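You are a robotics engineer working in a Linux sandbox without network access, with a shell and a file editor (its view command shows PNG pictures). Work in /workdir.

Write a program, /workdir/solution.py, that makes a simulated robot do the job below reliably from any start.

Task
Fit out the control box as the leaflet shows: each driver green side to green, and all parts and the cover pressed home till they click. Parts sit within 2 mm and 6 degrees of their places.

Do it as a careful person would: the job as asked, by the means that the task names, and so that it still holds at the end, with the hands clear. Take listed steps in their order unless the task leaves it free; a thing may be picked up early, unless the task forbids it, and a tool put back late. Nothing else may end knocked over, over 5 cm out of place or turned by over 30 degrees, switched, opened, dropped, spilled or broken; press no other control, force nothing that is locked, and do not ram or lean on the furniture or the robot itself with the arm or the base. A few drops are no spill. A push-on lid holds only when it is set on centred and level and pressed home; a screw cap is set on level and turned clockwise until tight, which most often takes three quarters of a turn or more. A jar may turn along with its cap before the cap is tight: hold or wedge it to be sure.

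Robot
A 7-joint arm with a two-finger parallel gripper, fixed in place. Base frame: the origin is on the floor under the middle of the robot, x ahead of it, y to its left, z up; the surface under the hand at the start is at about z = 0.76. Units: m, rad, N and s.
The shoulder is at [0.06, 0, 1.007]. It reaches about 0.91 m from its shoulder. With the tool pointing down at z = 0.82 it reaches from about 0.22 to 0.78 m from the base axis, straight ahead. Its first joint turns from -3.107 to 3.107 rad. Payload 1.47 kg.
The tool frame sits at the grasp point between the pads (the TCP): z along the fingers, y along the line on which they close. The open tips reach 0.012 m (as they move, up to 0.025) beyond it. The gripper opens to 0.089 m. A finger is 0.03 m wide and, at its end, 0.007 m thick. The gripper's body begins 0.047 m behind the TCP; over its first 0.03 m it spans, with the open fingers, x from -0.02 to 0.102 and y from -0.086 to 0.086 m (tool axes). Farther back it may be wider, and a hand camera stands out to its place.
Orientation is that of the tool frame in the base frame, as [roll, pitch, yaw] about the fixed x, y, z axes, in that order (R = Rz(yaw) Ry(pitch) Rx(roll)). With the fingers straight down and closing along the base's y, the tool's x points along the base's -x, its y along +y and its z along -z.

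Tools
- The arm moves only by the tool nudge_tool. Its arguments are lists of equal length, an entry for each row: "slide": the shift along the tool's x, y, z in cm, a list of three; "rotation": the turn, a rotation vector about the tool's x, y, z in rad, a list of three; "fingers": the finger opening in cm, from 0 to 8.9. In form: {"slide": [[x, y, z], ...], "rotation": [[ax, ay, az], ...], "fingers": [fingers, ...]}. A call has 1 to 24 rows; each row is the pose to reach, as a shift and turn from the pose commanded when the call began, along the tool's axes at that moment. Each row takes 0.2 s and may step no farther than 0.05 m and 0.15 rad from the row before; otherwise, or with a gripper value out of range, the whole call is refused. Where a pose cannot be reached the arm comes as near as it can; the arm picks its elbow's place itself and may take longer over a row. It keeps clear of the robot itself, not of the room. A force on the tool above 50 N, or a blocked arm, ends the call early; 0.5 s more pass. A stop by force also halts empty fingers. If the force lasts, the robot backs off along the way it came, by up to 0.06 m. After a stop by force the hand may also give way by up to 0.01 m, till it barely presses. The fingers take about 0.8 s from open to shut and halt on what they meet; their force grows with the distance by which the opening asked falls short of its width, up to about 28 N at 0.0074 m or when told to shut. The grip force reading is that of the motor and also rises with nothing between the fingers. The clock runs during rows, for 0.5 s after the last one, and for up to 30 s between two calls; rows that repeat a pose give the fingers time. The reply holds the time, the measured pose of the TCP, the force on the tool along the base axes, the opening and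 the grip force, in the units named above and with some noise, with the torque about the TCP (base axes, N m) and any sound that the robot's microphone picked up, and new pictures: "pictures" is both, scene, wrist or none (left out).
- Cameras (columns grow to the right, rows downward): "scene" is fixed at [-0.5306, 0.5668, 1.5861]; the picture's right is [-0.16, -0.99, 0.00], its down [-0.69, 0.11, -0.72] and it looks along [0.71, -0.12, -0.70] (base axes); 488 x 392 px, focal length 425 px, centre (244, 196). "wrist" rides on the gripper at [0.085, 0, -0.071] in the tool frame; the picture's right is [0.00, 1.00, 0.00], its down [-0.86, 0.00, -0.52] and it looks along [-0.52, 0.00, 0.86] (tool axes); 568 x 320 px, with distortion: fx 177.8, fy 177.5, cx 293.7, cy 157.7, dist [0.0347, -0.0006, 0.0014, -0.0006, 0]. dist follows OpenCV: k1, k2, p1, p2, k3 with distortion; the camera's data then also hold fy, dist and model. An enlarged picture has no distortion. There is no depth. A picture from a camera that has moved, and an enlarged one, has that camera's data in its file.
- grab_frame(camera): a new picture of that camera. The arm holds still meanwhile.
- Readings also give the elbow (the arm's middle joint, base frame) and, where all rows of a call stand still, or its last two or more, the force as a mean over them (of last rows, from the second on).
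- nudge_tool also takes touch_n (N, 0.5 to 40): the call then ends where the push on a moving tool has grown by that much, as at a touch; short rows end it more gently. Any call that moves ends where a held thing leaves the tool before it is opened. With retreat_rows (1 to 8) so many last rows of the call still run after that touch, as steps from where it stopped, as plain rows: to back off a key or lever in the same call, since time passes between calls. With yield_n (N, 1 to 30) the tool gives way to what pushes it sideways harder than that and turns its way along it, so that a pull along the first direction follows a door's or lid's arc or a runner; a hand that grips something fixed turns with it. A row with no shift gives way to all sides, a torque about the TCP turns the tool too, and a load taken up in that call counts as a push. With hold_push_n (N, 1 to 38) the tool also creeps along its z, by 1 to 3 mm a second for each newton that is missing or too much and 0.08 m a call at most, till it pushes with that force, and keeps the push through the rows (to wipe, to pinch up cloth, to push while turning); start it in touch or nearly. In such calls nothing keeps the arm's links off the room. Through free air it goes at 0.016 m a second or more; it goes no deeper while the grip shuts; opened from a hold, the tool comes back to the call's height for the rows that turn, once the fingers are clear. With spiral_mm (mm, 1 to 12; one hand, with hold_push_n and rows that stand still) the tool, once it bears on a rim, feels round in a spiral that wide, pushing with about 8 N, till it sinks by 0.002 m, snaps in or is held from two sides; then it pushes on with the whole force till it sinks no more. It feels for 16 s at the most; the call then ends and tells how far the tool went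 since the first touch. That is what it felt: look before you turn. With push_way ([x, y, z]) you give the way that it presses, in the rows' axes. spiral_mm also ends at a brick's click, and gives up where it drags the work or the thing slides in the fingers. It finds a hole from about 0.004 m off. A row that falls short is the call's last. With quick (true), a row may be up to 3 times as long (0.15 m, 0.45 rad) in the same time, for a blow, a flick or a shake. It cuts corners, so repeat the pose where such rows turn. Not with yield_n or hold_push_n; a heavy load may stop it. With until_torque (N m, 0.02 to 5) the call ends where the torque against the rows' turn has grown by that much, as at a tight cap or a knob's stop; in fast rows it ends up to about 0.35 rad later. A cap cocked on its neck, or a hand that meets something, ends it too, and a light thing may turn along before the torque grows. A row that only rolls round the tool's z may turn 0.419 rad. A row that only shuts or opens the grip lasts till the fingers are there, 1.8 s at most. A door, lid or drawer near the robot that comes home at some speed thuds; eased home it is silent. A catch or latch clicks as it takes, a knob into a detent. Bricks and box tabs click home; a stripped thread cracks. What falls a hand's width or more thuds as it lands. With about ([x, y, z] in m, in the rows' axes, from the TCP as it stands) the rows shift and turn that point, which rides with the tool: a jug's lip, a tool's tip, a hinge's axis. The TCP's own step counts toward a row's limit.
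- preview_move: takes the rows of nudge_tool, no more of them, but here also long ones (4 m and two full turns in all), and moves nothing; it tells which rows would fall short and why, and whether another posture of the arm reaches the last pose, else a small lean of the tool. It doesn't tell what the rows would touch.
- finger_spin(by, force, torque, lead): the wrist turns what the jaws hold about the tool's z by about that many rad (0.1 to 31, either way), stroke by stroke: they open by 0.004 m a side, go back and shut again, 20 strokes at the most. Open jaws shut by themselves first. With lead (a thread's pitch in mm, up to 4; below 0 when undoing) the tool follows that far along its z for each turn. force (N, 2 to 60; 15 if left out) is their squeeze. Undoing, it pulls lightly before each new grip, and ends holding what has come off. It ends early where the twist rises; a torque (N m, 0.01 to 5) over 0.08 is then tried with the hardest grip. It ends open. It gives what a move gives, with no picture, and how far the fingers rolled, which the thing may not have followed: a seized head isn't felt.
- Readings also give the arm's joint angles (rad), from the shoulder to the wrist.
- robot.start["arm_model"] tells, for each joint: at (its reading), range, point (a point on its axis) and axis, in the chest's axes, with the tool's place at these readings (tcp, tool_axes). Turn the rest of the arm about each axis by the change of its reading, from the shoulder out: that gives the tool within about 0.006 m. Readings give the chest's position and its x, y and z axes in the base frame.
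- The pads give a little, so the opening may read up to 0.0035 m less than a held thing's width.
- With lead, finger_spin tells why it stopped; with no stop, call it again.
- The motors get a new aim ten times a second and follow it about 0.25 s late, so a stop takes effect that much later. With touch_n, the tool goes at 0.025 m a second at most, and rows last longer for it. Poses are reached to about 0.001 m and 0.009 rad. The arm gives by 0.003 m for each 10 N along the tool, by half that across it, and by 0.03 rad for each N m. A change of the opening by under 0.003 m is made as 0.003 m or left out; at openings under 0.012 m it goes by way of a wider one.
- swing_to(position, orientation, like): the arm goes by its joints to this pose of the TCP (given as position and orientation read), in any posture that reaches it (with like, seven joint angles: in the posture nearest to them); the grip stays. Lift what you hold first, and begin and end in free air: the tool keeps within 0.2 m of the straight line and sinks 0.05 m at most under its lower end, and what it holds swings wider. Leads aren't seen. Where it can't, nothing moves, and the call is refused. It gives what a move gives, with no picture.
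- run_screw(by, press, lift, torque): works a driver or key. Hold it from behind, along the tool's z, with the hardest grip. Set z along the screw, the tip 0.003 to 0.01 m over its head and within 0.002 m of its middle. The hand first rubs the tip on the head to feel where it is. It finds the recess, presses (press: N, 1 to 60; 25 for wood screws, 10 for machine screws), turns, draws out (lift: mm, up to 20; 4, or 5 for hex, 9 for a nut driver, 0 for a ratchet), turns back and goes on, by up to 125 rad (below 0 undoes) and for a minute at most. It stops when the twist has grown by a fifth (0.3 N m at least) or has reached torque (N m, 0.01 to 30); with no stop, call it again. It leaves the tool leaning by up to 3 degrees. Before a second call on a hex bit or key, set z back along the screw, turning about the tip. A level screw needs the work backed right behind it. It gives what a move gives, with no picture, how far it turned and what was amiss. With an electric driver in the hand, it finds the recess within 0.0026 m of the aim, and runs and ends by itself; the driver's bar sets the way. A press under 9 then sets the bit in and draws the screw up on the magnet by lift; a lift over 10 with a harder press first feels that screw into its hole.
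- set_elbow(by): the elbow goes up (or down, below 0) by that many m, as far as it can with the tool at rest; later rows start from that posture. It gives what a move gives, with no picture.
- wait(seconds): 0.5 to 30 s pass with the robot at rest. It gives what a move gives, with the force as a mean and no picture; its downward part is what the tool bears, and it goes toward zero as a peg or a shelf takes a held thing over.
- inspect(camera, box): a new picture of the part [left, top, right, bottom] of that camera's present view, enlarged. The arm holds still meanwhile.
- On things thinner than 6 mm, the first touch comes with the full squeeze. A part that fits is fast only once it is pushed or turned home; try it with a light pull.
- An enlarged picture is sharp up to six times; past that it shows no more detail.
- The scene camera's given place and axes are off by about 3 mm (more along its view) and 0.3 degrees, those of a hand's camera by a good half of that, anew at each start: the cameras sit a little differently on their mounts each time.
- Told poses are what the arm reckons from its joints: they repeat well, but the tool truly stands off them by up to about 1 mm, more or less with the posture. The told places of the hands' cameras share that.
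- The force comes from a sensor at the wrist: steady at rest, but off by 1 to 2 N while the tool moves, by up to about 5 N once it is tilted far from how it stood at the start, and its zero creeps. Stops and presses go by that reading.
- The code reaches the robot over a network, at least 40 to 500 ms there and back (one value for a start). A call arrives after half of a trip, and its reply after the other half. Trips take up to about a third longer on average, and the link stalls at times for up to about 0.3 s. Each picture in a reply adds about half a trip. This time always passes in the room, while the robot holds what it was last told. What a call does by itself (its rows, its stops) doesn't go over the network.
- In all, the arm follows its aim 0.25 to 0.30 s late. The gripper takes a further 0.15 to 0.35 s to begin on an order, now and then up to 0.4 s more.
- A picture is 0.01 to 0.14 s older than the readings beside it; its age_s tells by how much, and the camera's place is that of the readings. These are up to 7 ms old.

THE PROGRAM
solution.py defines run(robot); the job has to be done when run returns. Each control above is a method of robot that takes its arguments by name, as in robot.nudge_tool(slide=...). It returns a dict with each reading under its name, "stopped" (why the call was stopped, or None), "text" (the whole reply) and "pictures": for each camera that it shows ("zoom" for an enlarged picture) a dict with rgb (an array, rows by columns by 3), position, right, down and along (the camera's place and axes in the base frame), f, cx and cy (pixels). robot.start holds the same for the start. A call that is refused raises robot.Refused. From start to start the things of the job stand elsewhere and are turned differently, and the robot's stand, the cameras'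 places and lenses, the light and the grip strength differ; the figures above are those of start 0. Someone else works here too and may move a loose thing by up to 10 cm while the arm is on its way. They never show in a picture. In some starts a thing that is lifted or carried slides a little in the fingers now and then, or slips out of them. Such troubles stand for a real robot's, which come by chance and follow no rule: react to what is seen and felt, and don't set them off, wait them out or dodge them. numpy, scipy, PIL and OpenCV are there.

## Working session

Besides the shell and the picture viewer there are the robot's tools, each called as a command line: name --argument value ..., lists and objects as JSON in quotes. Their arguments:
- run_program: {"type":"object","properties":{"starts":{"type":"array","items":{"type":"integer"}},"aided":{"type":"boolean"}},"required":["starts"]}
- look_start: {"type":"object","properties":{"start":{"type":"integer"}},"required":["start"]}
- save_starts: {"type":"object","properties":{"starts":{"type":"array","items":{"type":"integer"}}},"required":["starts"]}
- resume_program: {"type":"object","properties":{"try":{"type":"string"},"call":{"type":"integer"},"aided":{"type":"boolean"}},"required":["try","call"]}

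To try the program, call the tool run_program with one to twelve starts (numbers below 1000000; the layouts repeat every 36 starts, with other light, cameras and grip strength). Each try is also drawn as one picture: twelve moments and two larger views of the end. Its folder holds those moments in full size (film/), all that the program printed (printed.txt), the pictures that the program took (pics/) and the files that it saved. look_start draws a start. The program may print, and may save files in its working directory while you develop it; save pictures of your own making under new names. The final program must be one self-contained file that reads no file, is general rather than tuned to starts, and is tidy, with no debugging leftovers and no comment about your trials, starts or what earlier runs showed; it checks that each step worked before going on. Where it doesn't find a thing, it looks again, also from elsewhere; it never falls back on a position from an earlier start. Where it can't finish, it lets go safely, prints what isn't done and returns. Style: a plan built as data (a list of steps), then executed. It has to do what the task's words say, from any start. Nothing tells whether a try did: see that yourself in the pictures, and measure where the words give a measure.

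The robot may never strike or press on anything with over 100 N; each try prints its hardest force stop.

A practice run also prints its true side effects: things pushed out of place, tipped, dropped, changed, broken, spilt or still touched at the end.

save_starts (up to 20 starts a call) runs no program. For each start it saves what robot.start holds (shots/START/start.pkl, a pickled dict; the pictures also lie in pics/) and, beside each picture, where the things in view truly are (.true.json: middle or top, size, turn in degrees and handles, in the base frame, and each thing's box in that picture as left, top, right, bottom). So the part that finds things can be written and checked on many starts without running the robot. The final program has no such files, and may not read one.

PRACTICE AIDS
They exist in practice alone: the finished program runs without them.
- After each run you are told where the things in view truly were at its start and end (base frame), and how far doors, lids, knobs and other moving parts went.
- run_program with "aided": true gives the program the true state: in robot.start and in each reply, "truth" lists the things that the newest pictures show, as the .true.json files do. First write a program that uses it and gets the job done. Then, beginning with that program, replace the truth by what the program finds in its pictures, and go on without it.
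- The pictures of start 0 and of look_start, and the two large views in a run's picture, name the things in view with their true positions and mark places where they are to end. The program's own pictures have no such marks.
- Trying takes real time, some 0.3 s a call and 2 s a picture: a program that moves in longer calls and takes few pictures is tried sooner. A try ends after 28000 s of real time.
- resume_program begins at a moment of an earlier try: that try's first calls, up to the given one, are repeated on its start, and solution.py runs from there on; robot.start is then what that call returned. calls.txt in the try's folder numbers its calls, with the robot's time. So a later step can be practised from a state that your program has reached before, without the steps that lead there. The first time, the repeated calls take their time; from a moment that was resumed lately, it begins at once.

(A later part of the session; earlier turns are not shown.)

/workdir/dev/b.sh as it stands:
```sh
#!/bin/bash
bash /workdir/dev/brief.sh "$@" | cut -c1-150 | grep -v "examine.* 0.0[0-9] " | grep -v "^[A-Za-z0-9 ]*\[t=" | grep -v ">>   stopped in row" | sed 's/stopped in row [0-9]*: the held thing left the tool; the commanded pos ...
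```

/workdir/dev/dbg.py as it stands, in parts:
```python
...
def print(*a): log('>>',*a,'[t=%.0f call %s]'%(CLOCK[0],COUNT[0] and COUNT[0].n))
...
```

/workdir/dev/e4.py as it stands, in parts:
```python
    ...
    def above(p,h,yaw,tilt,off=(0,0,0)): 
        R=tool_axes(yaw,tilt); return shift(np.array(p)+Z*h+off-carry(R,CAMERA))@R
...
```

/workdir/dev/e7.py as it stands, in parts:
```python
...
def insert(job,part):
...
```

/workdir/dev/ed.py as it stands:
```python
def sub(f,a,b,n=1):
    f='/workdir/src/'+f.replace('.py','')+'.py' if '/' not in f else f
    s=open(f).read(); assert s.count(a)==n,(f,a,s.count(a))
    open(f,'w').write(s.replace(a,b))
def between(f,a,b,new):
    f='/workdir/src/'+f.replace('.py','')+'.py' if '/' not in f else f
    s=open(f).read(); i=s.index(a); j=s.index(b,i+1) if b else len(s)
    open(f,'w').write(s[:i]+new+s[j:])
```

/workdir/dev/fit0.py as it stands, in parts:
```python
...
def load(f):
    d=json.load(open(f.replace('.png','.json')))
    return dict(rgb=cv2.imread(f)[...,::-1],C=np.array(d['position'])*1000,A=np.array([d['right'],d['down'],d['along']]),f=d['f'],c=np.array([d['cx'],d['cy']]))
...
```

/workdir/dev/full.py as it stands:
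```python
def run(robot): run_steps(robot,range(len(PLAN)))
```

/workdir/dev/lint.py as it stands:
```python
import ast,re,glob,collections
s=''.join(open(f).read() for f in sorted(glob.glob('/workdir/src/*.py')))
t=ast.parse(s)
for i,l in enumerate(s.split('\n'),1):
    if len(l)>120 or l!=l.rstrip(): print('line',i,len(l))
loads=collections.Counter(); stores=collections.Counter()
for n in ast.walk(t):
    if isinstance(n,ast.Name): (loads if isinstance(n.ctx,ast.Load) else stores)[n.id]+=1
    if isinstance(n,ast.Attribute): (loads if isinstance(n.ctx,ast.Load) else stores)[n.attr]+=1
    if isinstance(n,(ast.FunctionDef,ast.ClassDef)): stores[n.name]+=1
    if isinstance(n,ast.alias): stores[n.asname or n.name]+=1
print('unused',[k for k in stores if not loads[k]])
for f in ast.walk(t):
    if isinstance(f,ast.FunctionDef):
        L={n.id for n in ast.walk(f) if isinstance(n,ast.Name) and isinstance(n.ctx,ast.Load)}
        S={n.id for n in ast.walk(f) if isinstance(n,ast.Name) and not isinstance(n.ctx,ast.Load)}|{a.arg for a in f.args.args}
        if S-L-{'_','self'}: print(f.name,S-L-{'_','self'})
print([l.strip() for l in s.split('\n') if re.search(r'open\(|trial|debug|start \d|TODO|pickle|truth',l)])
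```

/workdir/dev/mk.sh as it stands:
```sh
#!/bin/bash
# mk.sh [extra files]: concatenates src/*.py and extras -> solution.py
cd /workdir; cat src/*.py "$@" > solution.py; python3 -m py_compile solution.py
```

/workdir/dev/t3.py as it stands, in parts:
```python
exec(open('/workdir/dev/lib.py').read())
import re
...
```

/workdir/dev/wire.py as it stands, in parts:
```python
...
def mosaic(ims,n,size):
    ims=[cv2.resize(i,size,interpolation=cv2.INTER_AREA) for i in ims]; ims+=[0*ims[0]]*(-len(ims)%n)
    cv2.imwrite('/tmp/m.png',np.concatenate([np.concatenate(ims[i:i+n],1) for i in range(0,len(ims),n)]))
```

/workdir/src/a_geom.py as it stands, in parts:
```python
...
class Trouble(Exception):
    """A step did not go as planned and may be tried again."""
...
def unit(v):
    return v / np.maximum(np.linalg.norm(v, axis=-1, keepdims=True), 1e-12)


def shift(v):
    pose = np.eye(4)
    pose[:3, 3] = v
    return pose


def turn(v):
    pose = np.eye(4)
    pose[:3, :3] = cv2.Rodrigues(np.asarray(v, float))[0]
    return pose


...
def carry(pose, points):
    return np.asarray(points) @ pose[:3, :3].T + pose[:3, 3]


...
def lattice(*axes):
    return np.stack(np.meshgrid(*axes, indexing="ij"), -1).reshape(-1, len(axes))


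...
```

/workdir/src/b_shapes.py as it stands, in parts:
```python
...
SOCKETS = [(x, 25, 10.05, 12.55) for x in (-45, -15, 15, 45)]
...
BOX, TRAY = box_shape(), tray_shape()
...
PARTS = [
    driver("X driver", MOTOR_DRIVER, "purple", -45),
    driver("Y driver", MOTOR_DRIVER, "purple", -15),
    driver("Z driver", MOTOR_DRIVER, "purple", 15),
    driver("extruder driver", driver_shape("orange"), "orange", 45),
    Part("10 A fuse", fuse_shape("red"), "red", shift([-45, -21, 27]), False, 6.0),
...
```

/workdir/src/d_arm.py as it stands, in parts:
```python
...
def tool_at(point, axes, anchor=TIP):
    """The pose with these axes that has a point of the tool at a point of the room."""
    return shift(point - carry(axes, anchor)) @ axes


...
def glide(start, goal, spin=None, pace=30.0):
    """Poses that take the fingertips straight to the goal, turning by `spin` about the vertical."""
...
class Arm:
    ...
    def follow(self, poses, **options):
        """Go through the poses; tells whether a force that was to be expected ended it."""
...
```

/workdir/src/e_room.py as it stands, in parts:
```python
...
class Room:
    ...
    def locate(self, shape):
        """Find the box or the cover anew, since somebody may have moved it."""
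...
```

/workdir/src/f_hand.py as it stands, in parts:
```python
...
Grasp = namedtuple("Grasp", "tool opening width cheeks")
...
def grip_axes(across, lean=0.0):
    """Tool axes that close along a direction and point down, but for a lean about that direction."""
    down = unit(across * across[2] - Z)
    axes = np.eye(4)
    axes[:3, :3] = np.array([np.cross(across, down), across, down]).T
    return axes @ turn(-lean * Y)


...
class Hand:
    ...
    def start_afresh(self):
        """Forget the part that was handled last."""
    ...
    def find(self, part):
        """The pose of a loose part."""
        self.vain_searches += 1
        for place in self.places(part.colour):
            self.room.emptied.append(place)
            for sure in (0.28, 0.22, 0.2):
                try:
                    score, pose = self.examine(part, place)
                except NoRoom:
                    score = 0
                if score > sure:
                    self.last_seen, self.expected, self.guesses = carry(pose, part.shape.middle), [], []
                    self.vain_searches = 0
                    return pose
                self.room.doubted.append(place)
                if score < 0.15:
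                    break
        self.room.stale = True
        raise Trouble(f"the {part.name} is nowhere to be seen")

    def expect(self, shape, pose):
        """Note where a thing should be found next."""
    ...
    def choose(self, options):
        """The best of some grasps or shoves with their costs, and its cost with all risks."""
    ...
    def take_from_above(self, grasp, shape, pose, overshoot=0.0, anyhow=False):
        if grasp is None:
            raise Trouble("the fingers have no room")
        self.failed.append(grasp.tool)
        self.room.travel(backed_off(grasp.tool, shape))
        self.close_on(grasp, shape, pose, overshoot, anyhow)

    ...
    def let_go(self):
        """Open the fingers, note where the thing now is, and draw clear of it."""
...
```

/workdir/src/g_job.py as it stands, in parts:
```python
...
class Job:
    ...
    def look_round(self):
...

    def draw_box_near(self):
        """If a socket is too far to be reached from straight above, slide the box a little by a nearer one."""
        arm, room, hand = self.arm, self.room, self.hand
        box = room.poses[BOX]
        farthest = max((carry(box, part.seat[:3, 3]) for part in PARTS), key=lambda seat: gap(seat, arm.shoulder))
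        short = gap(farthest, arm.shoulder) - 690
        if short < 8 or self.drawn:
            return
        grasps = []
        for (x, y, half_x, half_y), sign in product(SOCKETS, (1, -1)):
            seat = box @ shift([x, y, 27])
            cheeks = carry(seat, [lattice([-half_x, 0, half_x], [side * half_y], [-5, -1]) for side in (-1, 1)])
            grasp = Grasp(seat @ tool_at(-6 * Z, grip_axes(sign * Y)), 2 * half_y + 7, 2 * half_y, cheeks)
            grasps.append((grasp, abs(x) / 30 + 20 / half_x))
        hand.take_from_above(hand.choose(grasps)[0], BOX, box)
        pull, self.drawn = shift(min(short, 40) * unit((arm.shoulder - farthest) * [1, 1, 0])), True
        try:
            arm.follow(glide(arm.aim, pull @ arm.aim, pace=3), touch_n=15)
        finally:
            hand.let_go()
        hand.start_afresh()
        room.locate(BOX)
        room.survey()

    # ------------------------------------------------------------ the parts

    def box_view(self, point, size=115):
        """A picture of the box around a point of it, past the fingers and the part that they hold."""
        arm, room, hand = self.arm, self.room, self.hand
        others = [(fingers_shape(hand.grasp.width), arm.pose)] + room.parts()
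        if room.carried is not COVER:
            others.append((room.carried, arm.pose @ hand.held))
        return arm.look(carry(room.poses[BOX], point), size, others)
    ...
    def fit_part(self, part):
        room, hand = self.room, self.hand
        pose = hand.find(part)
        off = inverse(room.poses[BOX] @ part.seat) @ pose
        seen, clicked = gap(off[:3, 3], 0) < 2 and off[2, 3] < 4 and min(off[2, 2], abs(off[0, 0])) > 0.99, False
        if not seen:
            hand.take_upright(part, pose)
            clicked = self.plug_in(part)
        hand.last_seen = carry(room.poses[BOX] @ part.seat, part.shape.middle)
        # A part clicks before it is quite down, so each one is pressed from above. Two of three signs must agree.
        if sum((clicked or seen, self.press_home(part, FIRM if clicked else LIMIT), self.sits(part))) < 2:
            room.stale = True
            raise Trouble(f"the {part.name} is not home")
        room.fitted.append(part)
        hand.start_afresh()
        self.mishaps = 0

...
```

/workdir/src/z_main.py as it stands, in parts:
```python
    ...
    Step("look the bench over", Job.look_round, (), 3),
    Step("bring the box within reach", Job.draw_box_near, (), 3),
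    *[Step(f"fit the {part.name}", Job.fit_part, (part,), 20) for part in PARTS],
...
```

```bash
cd /workdir; cat > /tmp/e2.py <<'EOF'
import sys; sys.path.insert(0,'/workdir/dev')
from ed import *
sub('f_hand','''        """The pose of a loose part."""
        self.vain_searches += 1
''','''        """The pose of a loose part."""
''')
sub('f_hand','''        self.room.stale = True
        raise Trouble(f"the {part.name} is nowhere to be seen")
''','''        self.room.stale = True
        self.vain_searches += 1
        raise Trouble(f"the {part.name} is nowhere to be seen")
''')
EOF
python3 /tmp/e2.py; ls shots | wc -l; ls shots/35 shots/35/pics 2>/dev/null; python3 - <<'EOF'
import json,glob,numpy as np,pickle,os
R=[]
for d in glob.glob('/workdir/shots/*'):
    s=int(d.split('/')[-1]); T=[]
    for f in glob.glob(d+'/pics/*.true.json'):
        j=json.load(open(f)); T+=j if isinstance(j,list) else j.get('things',[])
    b=[t for t in T if t['name']=='control box']; c=[t for t in T if t['name']=='fan cover']
    if not b: continue
    b=b[0]; m=np.array(b['centre'][:2])*1000; y=np.radians(b['yaw']); Rm=np.array([[np.cos(y),-np.sin(y)],[np.sin(y),np.cos(y)]])
    g=[np.linalg.norm(m+Rm@p-[60,0]) for p in [(-45,25),(-15,25),(15,25),(45,25),(-45,-21),(-17,-21),(16,-21)]]
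    R.append((max(g),min(g),s,s%36,c and np.linalg.norm(np.array(c[0]['centre'][:2])*1000-[60,0])))
R.sort(reverse=True); print(len(R))
for r in R[:25]: print(['%.0f'%v if v else v for v in r])
EOF
```

```text
26
26
['723', '667', '10', '10', '694']
['707', '647', '19', '19', '708']
['696', '606', '4', '4', '716']
['678', '627', '20', '20', '626']
['661', '567', '3', '3', '566']
['645', '555', '25', '25', '615']
['641', '555', '8', '8', '673']
['638', '583', '9', '9', '687']
['637', '589', '14', '14', '615']
['631', '580', '23', '23', '640']
['616', '530', '5', '5', '542']
['612', '522', '24', '24', '641']
['608', '555', '21', '21', '608']
['591', '501', '15', '15', '551']
['590', '530', '1', '1', '531']
['586', '536', '22', '22', '629']
['582', '526', '13', '13', '595']
['578', '482', '11', '11', '530']
['577', '523', '12', '12', '601']
['576', '515', '2', '2', '537']
['571', '511', '17', '17', '675']
['550', '501', '18', '18', '529']
['547', '481', 0, 0, '600']
['533', '480', '16', '16', '542']
['528', '433', '7', '7', '549']
```

```bash
cd /workdir; bash dev/mk.sh dev/dbg.py dev/full.py
```

```text
(no output)
```

run_program --starts '[35,33]' --aided true

```text
start 35: the program ran to its end; ended at 88 s after 50 calls; force stops 0; side effects: none; picture: runs/067_start35/film.png
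truly, at the start (base frame, m): control box middle [0.761, -0.056, 0.774], turned -94.0 degrees; motor driver middle [0.634, 0.044, 0.767], turned 139.0 degrees; motor driver middle [0.634, 0.122, 0.767], turned 75.0 degrees; motor driver middle [0.698, 0.059, 0.768], turned 160.0 degrees; extruder driver middle [0.688, 0.169, 0.768], turned -175.0 degrees; ten-amp fuse middle [0.707, -0.15, 0.762], turned 84.0 degrees; twenty-amp fuse middle [0.76, -0.173, 0.762], turned -32.0 degrees; bed relay middle [0.66, -0.069, 0.768], turned -123.0 degrees; fan cover middle [0.736, -0.32, 0.789], turned 136.0 degrees
truly, at the end (base frame, m): control box middle [0.789, -0.068, 0.774], turned -96.0 degrees; motor driver middle [0.634, 0.044, 0.767], turned 139.0 degrees; motor driver middle [0.634, 0.122, 0.767], turned 75.0 degrees; motor driver middle [0.698, 0.059, 0.768], turned 160.0 degrees; extruder driver middle [0.688, 0.169, 0.768], turned -175.0 degrees; ten-amp fuse middle [0.707, -0.15, 0.762], turned 84.0 degrees; twenty-amp fuse middle [0.76, -0.173, 0.762], turned -32.0 degrees; bed relay middle [0.66, -0.069, 0.768], turned -123.0 degrees; fan cover middle [0.736, -0.32, 0.789], turned 136.0 degrees; flux brush middle [0.865, -0.06, 0.769], turned -90.0 degrees; antistatic holder middle [0.754, 0.139, 0.766], turned -87.0 degrees; lithium cell middle [0.898, 0.019, 0.769], turned -85.0 degrees; test cradle clamp middle [0.95, -0.093, 0.847], turned to 105.0 degrees (shut 0.0, open 105.0); lithium cell middle [0.961, 0.009, 0.769], turned -85.0 degrees; driver board middle [0.905, 0.14, 0.764], turned -82.0 degrees; test cradle middle [0.955, -0.16, 0.776], turned -90.0 degrees
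truly, parts that move: test cradle clamp turns from 0 (shut) to 105 (open) degrees: 105 at the start, 105 to 105 on the way, 105 at the end; soldering station power switch turns from -12 (shut) to 12 (open) degrees: -12 at the start, -12 to -12 on the way, -12 at the end

start 33: the program ran to its end; ended at 1555 s after 771 calls; force stops 2, the hardest at 50 N; side effects: none; picture: runs/067_start33/film.png
truly, at the start (base frame, m): control box middle [0.7, -0.068, 0.774], turned -74.0 degrees; motor driver middle [0.816, 0.082, 0.767], turned 154.0 degrees; motor driver middle [0.589, -0.164, 0.767], turned 46.0 degrees; motor driver middle [0.59, 0.14, 0.767], turned 128.0 degrees; extruder driver middle [0.693, 0.191, 0.772], turned 61.0 degrees; ten-amp fuse middle [0.746, 0.219, 0.767], turned -83.0 degrees; twenty-amp fuse middle [0.635, 0.048, 0.762], turned 172.0 degrees; bed relay middle [0.594, 0.034, 0.768], turned 55.0 degrees; fan cover middle [0.655, -0.318, 0.789], turned -84.0 degrees
truly, at the end (base frame, m): control box middle [0.7, -0.068, 0.774], turned -74.0 degrees; motor driver middle [0.712, -0.018, 0.792], turned -74.0 degrees; motor driver middle [0.72, -0.047, 0.792], turned -74.0 degrees; motor driver middle [0.729, -0.076, 0.792], turned -74.0 degrees; extruder driver middle [0.737, -0.104, 0.792], turned -74.0 degrees; ten-amp fuse middle [0.667, -0.031, 0.79], turned -73.0 degrees; bed relay middle [0.685, -0.09, 0.797], turned 107.0 degrees; fan cover middle [0.7, -0.068, 0.806], turned -74.0 degrees; flux brush middle [0.815, -0.06, 0.769], turned -90.0 degrees; test cradle clamp middle [0.9, -0.093, 0.847], turned to 105.0 degrees (shut 0.0, open 105.0); lithium cell middle [0.848, 0.019, 0.769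], turned -85.0 degrees; test cradle middle [0.905, -0.16, 0.776], turned -90.0 degrees; lithium cell middle [0.911, 0.009, 0.769], turned -85.0 degrees; antistatic holder middle [0.714, 0.165, 0.766], turned -83.0 degrees; red banana plug middle [0.943, -0.18, 0.793], turned -90.0 degrees; black test lead middle [0.962, -0.099, 0.775]
truly, parts that move: test cradle clamp turns from 0 (shut) to 105 (open) degrees: 105 at the start, 105 to 105 on the way, 105 at the end; soldering station power switch turns from -12 (shut) to 12 (open) degrees: -12 at the start, -12 to -12 on the way, -12 at the end; soldering station heat dial turns from 0 (shut) to 180 (open) degrees: 0 at the start, 0 to 0 on the way, 0 at the end
```

```bash
cd /workdir; cat runs/067_start35/log.txt | cut -c1-220; bash dev/b.sh 067 | tail -60
```

```text
>> look the bench over [t=0 call 0]
  overhang [723. 486. 891.] None
  overhang [957. -80. 859.] None
   survey
stage [ 654. -180.  760.] head 0.75 edge [592.   0. 760.] cover [ 739. -319.  760.] box [761. -55. 760.] mount [1.2 1.4 1.7]
>> bring the box within reach [t=41 call 30]
   grasp 3.2 tip [739. -70. 781.] z [-0.  0. -1.] cam -1.6 open 30/23 cov 1.00 strain 0.2 risk 0.0 0.0 0.0
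>>   the fingers came down on something [t=52 call 34]
   grasp 5.8 tip [741. -37. 781.] z [-0.  0. -1.] cam 1.5 open 28/21 cov 1.00 strain 0.2 risk 0.0 0.0 0.0
>>   the fingers came down on something [t=68 call 41]
   grasp 8.1 tip [743.  -9. 781.] z [-0.  0. -1.] cam -1.6 open 28/21 cov 1.00 strain 0.2 risk 0.6 0.0 0.0
>>   the fingers came down on something [t=85 call 48]
>> GAVE UP [t=88 call 50]
>> END cpu 3 rss 236 [(-1, -1), (-1, -1), (-1, -1)] [t=88 call 50]
#### 067_start33
    overhang [679. 527. 891.] None
    overhang [903. -80. 859.] None
    stage [ 590. -460.  760.] head 0.45 edge [540.   0. 760.] cover [ 655. -316.  760.] box [700. -68. 760.] mount [1.2 0.5 1.1]
    early touch 7.6 [-0.7  0.   1.3]
    SHOVE [ 585. -167.  769.] -> [ 593. -158.  767.] z [ 0. -0. -1.]
    STOP DROP [] tip [ 664. -211.  828.] F [0.1 0.3 0.2] w 0.0
    STOP stopped in row 3: the force on the tool passed its limit at 50 N (the  ['heard: snap'] tip [728. -75. 788.] F [ 0.08 -0.05 22.51] w 20.299999
    STOP stopped in row 3: the force on the tool passed its limit at 50 N (the  ['heard: snap'] tip [ 736. -105.  788.] F [-1.43  0.61 26.82] w 20.299
    SHOVE [746. 215. 767.] -> [736. 211. 768.] z [ 0.48  0.48 -0.73]
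    MOVED antistatic holder [716. 167. 766.] -> [714. 165. 766.] call 484
    held 0.50 d [ 1.5  0.2 -6. ] [0.1 6.7 0.1] tilt 7.0/0 err [ 0. -2. -2.] pic 46
    held 0.32 d [ 0.  -0.1 -4.9] [-0.2  0.2 -0. ]  pic 52
    early touch 8.2 [-1.4  0.   0.6]
    >> END cpu 144 rss 362 [(-1, -1), (-1, -1), (-1, -1)] [t=1555 call 771]
#### 067_start35
    overhang [723. 486. 891.] None
    overhang [957. -80. 859.] None
    stage [ 654. -180.  760.] head 0.75 edge [592.   0. 760.] cover [ 739. -319.  760.] box [761. -55. 760.] mount [1.2 1.4 1.7]
    >>   the fingers came down on something [t=52 call 34]
    >>   the fingers came down on something [t=68 call 41]
    >>   the fingers came down on something [t=85 call 48]
    >> GAVE UP [t=88 call 50]
    >> END cpu 3 rss 236 [(-1, -1), (-1, -1), (-1, -1)] [t=88 call 50]
```

View /workdir/runs/067_start35/film.png

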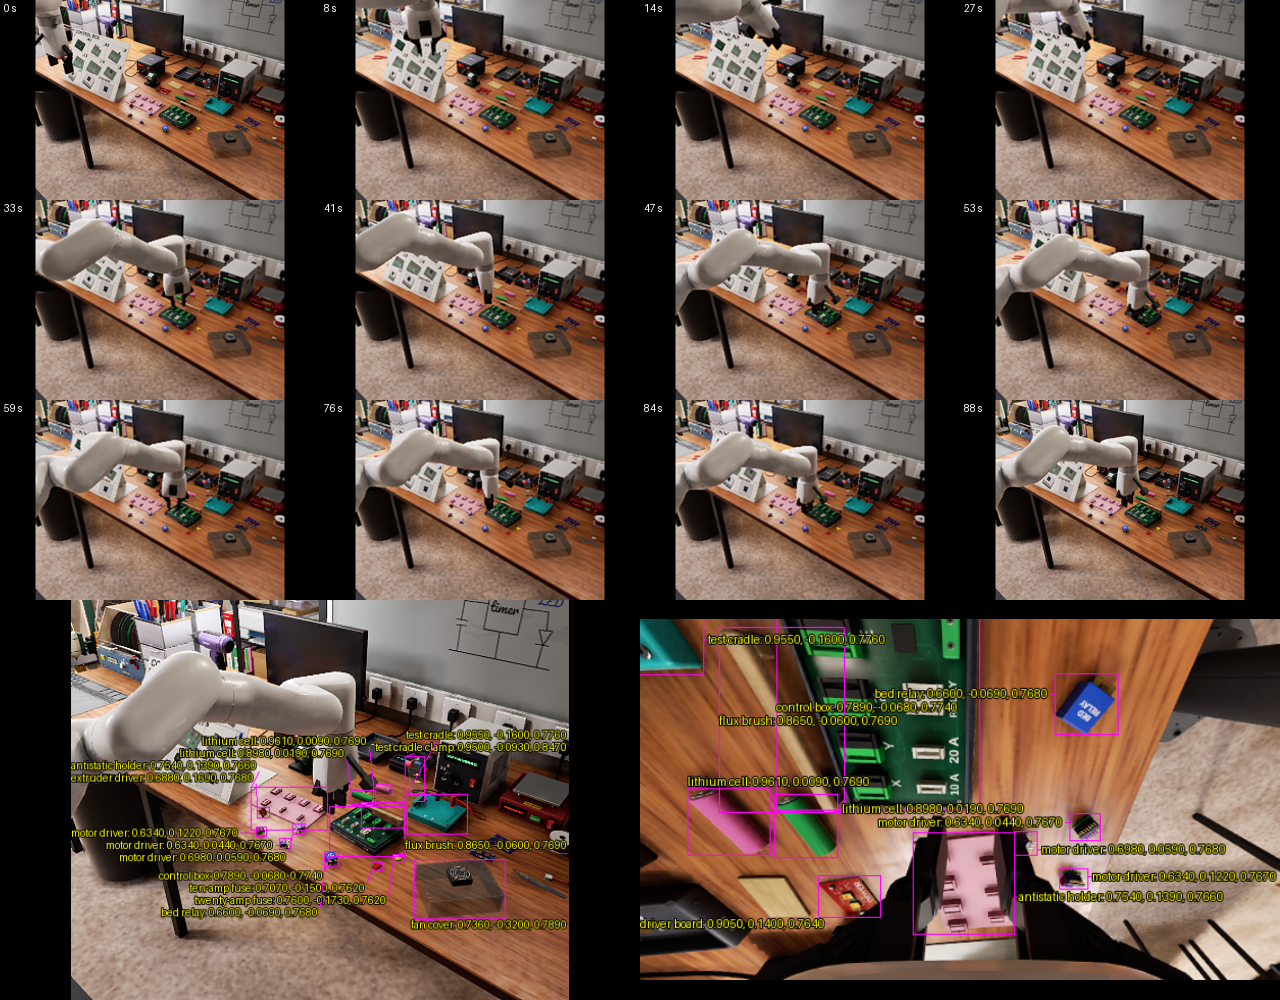

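```bash
cd /workdir; ls runs/067_start35/film; python3 - <<'EOF'
import cv2,glob,numpy as np
F=sorted(glob.glob('/workdir/runs/067_start35/film/*.png'))
F=[f for f in F if 'scene' in f] or F
ims=[]
for f in F[3:12]:
    im=cv2.imread(f); h,w=im.shape[:2]
    c=im[int(.42*h):int(.75*h),int(.38*w):int(.75*w)]; c=cv2.resize(c,(480,344),interpolation=cv2.INTER_CUBIC); cv2.putText(c,f.split('/')[-1],(3,15),0,0.5,(255,255,255),1); ims.append(c)
ims+=[0*ims[0]]*(-len(ims)%3)
cv2.imwrite('/tmp/m.png',np.concatenate([np.concatenate(ims[i:i+3],1) for i in range(0,len(ims),3)]))
EOF
sed -n 26,50p runs/067_start35/calls.txt | tr '\n' ';'
```

```text
00_0s.png
01_8s.png
02_14s.png
03_27s.png
04_33s.png
05_41s.png
06_47s.png
07_53s.png
08_59s.png
09_76s.png
10_84s.png
11_88s.png
26 37.1 s inspect;27 37.3 s inspect;28 41.3 s nudge_tool;29 41.5 s inspect;30 41.7 s inspect;31 45.5 s nudge_tool;32 47.0 s nudge_tool;33 50.2 s nudge_tool;34 51.5 s nudge_tool;35 53.0 s nudge_tool;36 54.6 s nudge_tool;37 59.5 s nudge_tool;38 62.4 s nudge_tool;39 63.8 s nudge_tool;40 67.1 s nudge_tool;41 68.4 s nudge_tool;42 69.9 s nudge_tool;43 71.5 s nudge_tool;44 76.4 s nudge_tool;45 79.3 s nudge_tool;46 80.7 s nudge_tool;47 83.8 s nudge_tool;48 85.1 s nudge_tool;49 86.6 s nudge_tool;50 88.2 s nudge_tool;
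```

View /tmp/m.png

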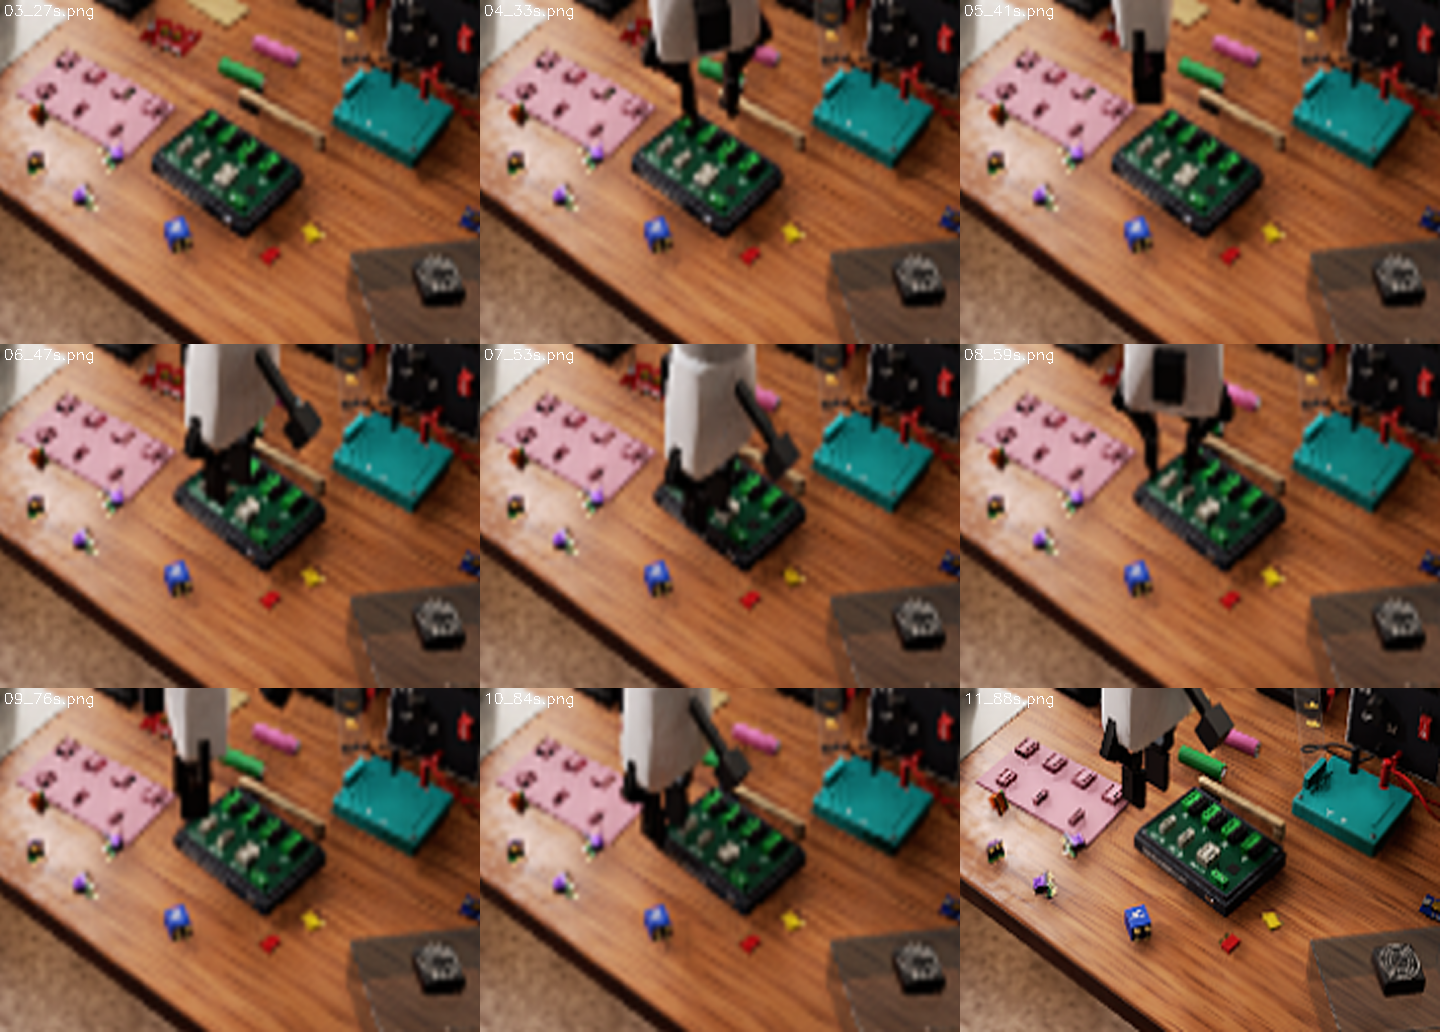

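```bash
cd /workdir; cat > /tmp/e3.py <<'EOF'
import sys; sys.path.insert(0,'/workdir/dev')
from ed import *
between('g_job','    def draw_box_near(self):','    # ------------------------------------------------------------ the parts','''    def pull_needed(self):
        """The shift, well under 5 cm, that brings the farthest socket within easy reach from straight above."""
        seats = carry(self.room.poses[BOX], [part.seat[:3, 3] for part in PARTS])
        lever = max((self.arm.shoulder - seats) * [1, 1, 0], key=np.linalg.norm)
        short = np.linalg.norm(lever) - 690
        return unit(lever) * min(short - 12 * self.drawn, 46) * (short > (24 if self.drawn else 8))

    def socket_grasps(self):
        """Ways to take the box by one of its sockets, with their costs."""
        for (x, y, *halves), quarter, lean in product(SOCKETS, range(4), (0, -0.2, 0.2)):
            seat = self.room.poses[BOX] @ shift([x, y, 27]) @ turn(quarter * np.pi / 2 * Z)
            half_x, half_y = np.roll(halves, quarter)
            cheeks = carry(seat, [lattice([-half_x, 0, half_x], [side * half_y], [-5, -1]) for side in (-1, 1)])
            tool = seat @ tool_at((15 * abs(lean) - 6) * Z, grip_axes(Y, lean))
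            yield Grasp(tool, 2 * half_y + 7, 2 * half_y, cheeks), abs(x) / 30 + 20 / half_x + 20 * abs(lean)

    def draw_box_near(self):
        """If the box stands too far off, slide it a little nearer."""
        arm, room, hand = self.arm, self.room, self.hand
        if self.mishaps and self.pull_needed().any():
            room.locate(BOX)
        pull = self.pull_needed()
        if not pull.any():
            return
        hand.start_afresh()
        hand.take_from_above(hand.choose(self.socket_grasps())[0], BOX, room.poses[BOX])
        self.drawn = True
        try:
            arm.follow(glide(arm.aim, shift(pull) @ arm.aim, pace=3), touch_n=15)
        finally:
            hand.let_go()
        hand.start_afresh()
        self.look_round()

''')
sub('g_job','''        room, hand = self.room, self.hand
        pose = hand.find(part)
''','''        room, hand = self.room, self.hand
        self.draw_box_near()
        pose = hand.find(part)
''')
sub('z_main','Job.draw_box_near, (), 3)','Job.draw_box_near, (), 6)')
EOF
python3 /tmp/e3.py; grep -n "def carry" -A6 src/a_geom.py; grep -n "def unit" -A4 src/a_geom.py
```

```text
67:def carry(pose, points):
68-    return np.asarray(points) @ pose[:3, :3].T + pose[:3, 3]
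69-
70-
71-def turn_vector(pose):
72-    return Rotation.from_matrix(pose[:3, :3]).as_rotvec()
73-
35:def unit(v):
36-    return v / np.maximum(np.linalg.norm(v, axis=-1, keepdims=True), 1e-12)
37-
38-
39-def shift(v):
```

```bash
cd /workdir; python3 - <<'EOF'
import sys; sys.path.insert(0,'/workdir/dev')
from ed import *
sub('g_job','''        hand.start_afresh()
        hand.take_from_above(hand.choose(self.socket''','''        hand.take_from_above(hand.choose(self.socket''')
EOF
bash dev/mk.sh; python3 dev/lint.py; bash dev/mk.sh dev/dbg.py dev/full.py
```

```text
unused ['run', '__init__', '_']
[]
```

run_program --starts '[35,71]' --aided true

```text
start 35: the program ran to its end; ended at 1524 s after 812 calls; force stops 0; side effects: none; picture: runs/068_start35/film.png
truly, at the start (base frame, m): control box middle [0.761, -0.056, 0.774], turned -94.0 degrees; motor driver middle [0.634, 0.044, 0.767], turned 139.0 degrees; motor driver middle [0.634, 0.122, 0.767], turned 75.0 degrees; motor driver middle [0.698, 0.059, 0.768], turned 160.0 degrees; extruder driver middle [0.688, 0.169, 0.768], turned -175.0 degrees; ten-amp fuse middle [0.707, -0.15, 0.762], turned 84.0 degrees; twenty-amp fuse middle [0.76, -0.173, 0.762], turned -32.0 degrees; bed relay middle [0.66, -0.069, 0.768], turned -123.0 degrees; fan cover middle [0.736, -0.32, 0.789], turned 136.0 degrees
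truly, at the end (base frame, m): control box middle [0.734, -0.038, 0.774], turned -97.0 degrees; motor driver middle [0.764, 0.004, 0.792], turned -97.0 degrees; motor driver middle [0.757, -0.056, 0.792], turned -97.0 degrees; motor driver middle [0.761, -0.026, 0.792], turned -97.0 degrees; extruder driver middle [0.754, -0.085, 0.792], turned -97.0 degrees; ten-amp fuse middle [0.718, 0.009, 0.79], turned -96.0 degrees; twenty-amp fuse middle [0.715, -0.019, 0.79], turned -96.0 degrees; bed relay middle [0.711, -0.051, 0.797], turned 84.0 degrees; fan cover middle [0.734, -0.038, 0.806], turned -96.0 degrees; flux brush middle [0.865, -0.06, 0.769], turned -90.0 degrees; test cradle clamp middle [0.95, -0.093, 0.847], turned to 105.0 degrees (shut 0.0, open 105.0); lithium cell middle [0.898, 0.019, 0.769], turned -85.0 degrees; antistatic holder middle [0.754, 0.139, 0.766], turned -87.0 degrees; lithium cell middle [0.961, 0.009, 0.769], turned -85.0 degrees; test cradle middle [0.955, -0.16, 0.776], turned -90.0 degrees; driver board middle [0.905, 0.14, 0.764], turned -82.0 degrees
truly, parts that move: test cradle clamp turns from 0 (shut) to 105 (open) degrees: 105 at the start, 105 to 105 on the way, 105 at the end; soldering station power switch turns from -12 (shut) to 12 (open) degrees: -12 at the start, -12 to -12 on the way, -12 at the end

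start 71: the program ran to its end; ended at 1679 s after 824 calls; force stops 0; side effects: none; picture: runs/068_start71/film.png
truly, at the start (base frame, m): control box middle [0.761, -0.056, 0.774], turned -94.0 degrees; motor driver middle [0.634, 0.044, 0.767], turned 139.0 degrees; motor driver middle [0.634, 0.122, 0.767], turned 75.0 degrees; motor driver middle [0.698, 0.059, 0.768], turned 160.0 degrees; extruder driver middle [0.688, 0.169, 0.768], turned -175.0 degrees; ten-amp fuse middle [0.707, -0.15, 0.762], turned 84.0 degrees; twenty-amp fuse middle [0.76, -0.173, 0.762], turned -32.0 degrees; bed relay middle [0.66, -0.069, 0.768], turned -123.0 degrees; fan cover middle [0.736, -0.32, 0.789], turned 136.0 degrees
truly, at the end (base frame, m): control box middle [0.724, -0.05, 0.774], turned -94.0 degrees; motor driver middle [0.75, -0.037, 0.792], turned -94.0 degrees; motor driver middle [0.747, -0.067, 0.792], turned -94.0 degrees; motor driver middle [0.752, -0.007, 0.792], turned -94.0 degrees; extruder driver middle [0.745, -0.097, 0.792], turned -94.0 degrees; ten-amp fuse middle [0.706, -0.004, 0.79], turned -94.0 degrees; twenty-amp fuse middle [0.704, -0.032, 0.79], turned -94.0 degrees; bed relay middle [0.701, -0.065, 0.797], turned 86.0 degrees; fan cover middle [0.724, -0.05, 0.806], turned -94.0 degrees; flux brush middle [0.865, -0.06, 0.769], turned -90.0 degrees; test cradle clamp middle [0.95, -0.093, 0.847], turned to 105.0 degrees (shut 0.0, open 105.0); lithium cell middle [0.898, 0.019, 0.769], turned -85.0 degrees; antistatic holder middle [0.754, 0.138, 0.766], turned -87.0 degrees; lithium cell middle [0.961, 0.009, 0.769], turned -85.0 degrees; test cradle middle [0.955, -0.16, 0.776], turned -90.0 degrees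; driver board middle [0.905, 0.14, 0.764], turned -82.0 degrees
truly, parts that move: test cradle clamp turns from 0 (shut) to 105 (open) degrees: 105 at the start, 105 to 105 on the way, 105 at the end; soldering station power switch turns from -12 (shut) to 12 (open) degrees: -12 at the start, -12 to -12 on the way, -12 at the end
```

```bash
cd /workdir; head -30 runs/068_start35/log.txt | cut -c1-200; bash dev/b.sh 068 | tail -50
```

```text
>> look the bench over [t=0 call 0]
  overhang [722. 486. 891.] None
  overhang [956. -80. 859.] None
   survey
stage [ 654. -180.  760.] head 0.75 edge [592.   0. 760.] cover [ 738. -318.  760.] box [761. -55. 760.] mount [1.  1.4 1.6]
>> bring the box within reach [t=41 call 30]
   grasp 2.7 tip [739. -69. 781.] z [-0.  0. -1.] cam -0.1 open 24/17 cov 1.00 strain 0.0 risk 0.4 0.0 0.0
>>   the fingers came down on something [t=52 call 34]
     MOVED control box [761. -56. 774.] -> [792. -37. 774.] call 38
  located [792. -36. 760.] tilt 0 head -96 ([0.792, -0.037, 0.774], -96.0) sup 0.52 pic 0
   grasp 3.4 tip [769. -50. 781.] z [-0.  0. -1.] cam 1.5 open 30/23 cov 1.00 strain 2.1 risk 1.4 0.0 0.0
   gripped w 22.4 held [16.  21.  46.2]
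     MOVED control box [792. -37. 774.] -> [748. -38. 774.] call 54
  overhang [721. 483. 891.] None
  overhang [953. -81. 859.] None
   survey
stage [ 654. -180.  760.] head 0.75 edge [592.   0. 760.] cover [ 736. -319.  760.] box [748. -37. 760.] mount [1.3 1.2 2. ]
>> fit the X driver [t=121 call 74]
== ck 99370_74
   grasp 2.7 tip [725. -50. 781.] z [-0.  0. -1.] cam -0.1 open 24/17 cov 1.00 strain 0.0 risk 0.4 0.0 0.0
   gripped w 15.8 held [ 21.2 -16.   45.9]
     MOVED control box [748. -38. 774.] -> [734. -38. 774.] call 86
  overhang [721. 481. 891.] None
  overhang [952. -82. 859.] None
   survey
stage [ 650. -180.  760.] head 0.75 edge [588.   0. 760.] cover [ 735. -320.  760.] box [734. -37. 760.] mount [1.4 1.3 1.7]
  examine [634.  46. 768.] 0.50 [638.  41. 768.] tilt 102 head 139 err 0.6,0 pic 1
   grasp 1.1 tip [634.  45. 761.] z [ 0.  0. -1.] cam -0.7 open 30/20 cov 0.91 strain 0.0 risk 0.2 0.0 0.0
   shove 3.2 tip [605.  42. 761.] z [ 0.  0. -1.] cam -0.0 open 9 [32.  0.  0.] risk 0.0 0.0 0.0
   SHOVE [638.  41. 768.] -> [664.  44. 767.] z [-0. -0. -1.]
#### 068_start35
    overhang [722. 486. 891.] None
    overhang [956. -80. 859.] None
    stage [ 654. -180.  760.] head 0.75 edge [592.   0. 760.] cover [ 738. -318.  760.] box [761. -55. 760.] mount [1.  1.4 1.6]
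    >>   the fingers came down on something [t=52 call 34]
    MOVED control box [761. -56. 774.] -> [792. -37. 774.] call 38
    MOVED control box [792. -37. 774.] -> [748. -38. 774.] call 54
    overhang [721. 483. 891.] None
    overhang [953. -81. 859.] None
    stage [ 654. -180.  760.] head 0.75 edge [592.   0. 760.] cover [ 736. -319.  760.] box [748. -37. 760.] mount [1.3 1.2 2. ]
    MOVED control box [748. -38. 774.] -> [734. -38. 774.] call 86
    overhang [721. 481. 891.] None
    overhang [952. -82. 859.] None
    stage [ 650. -180.  760.] head 0.75 edge [588.   0. 760.] cover [ 735. -320.  760.] box [734. -37. 760.] mount [1.4 1.3 1.7]
    SHOVE [638.  41. 768.] -> [664.  44. 767.] z [-0. -0. -1.]
    SHOVE [633. 118. 769.] -> [672.  84. 768.] z [ 0. -0. -1.]
    >>   the fingers caught hold of something else [t=640 call 334]
    early touch 10.8 [-0.3  0.8 -1.8]
    >> END cpu 129 rss 355 [(-1, -1), (-1, -1), (-1, -1)] [t=1524 call 812]
#### 068_start71
    overhang [728. 483. 891.] None
    overhang [960. -84. 859.] None
    stage [ 658. -180.  760.] head 0.75 edge [596.   0. 760.] cover [ 741. -321.  760.] box [761. -56. 760.] mount [0.2 3.5 0.3]
    MOVED control box [761. -56. 774.] -> [723. -50. 774.] call 42
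    MOVED bed relay [660. -69. 768.] -> [653. -69. 768.] call 42
    overhang [724. 481. 891.] None
    overhang [954. -84. 859.] None
    stage [ 654. -180.  760.] head 0.75 edge [592.   0. 760.] cover [ 736. -321.  760.] box [723. -51. 760.] mount [0.1 3.5 0.5]
    early touch 9.3 [-0.1 -0.2  1. ]
    >>   the fingers came down on something [t=131 call 73]
    SHOVE [638.  40. 768.] -> [663.  52. 767.] z [ 0.   -0.01 -1.  ]
    examine [ 650. -183.  770.] 0.34 [ 654. -180.  770.] tilt 95 head -138 err 0.5,0 pic 10
    SHOVE [633. 117. 768.] -> [673.  83. 768.] z [ 0.  0. -1.]
    SHOVE [648. -78. 767.] -> [652. -54. 767.] z [ 0.  0. -1.]
    early touch 7.2 [-0.8  0.  -1.2]
    >> END cpu 143 rss 360 [(-1, -1), (-1, -1), (-1, -1)] [t=1679 call 824]
```

```bash
cd /workdir; bash dev/mk.sh; python3 dev/lint.py; cp solution.py old/clean_069.py; grep -c "" solution.py; grep -n "open(\|pickle\|truth" solution.py
```

```text
unused ['run', '__init__', '_']
[]
2223
```

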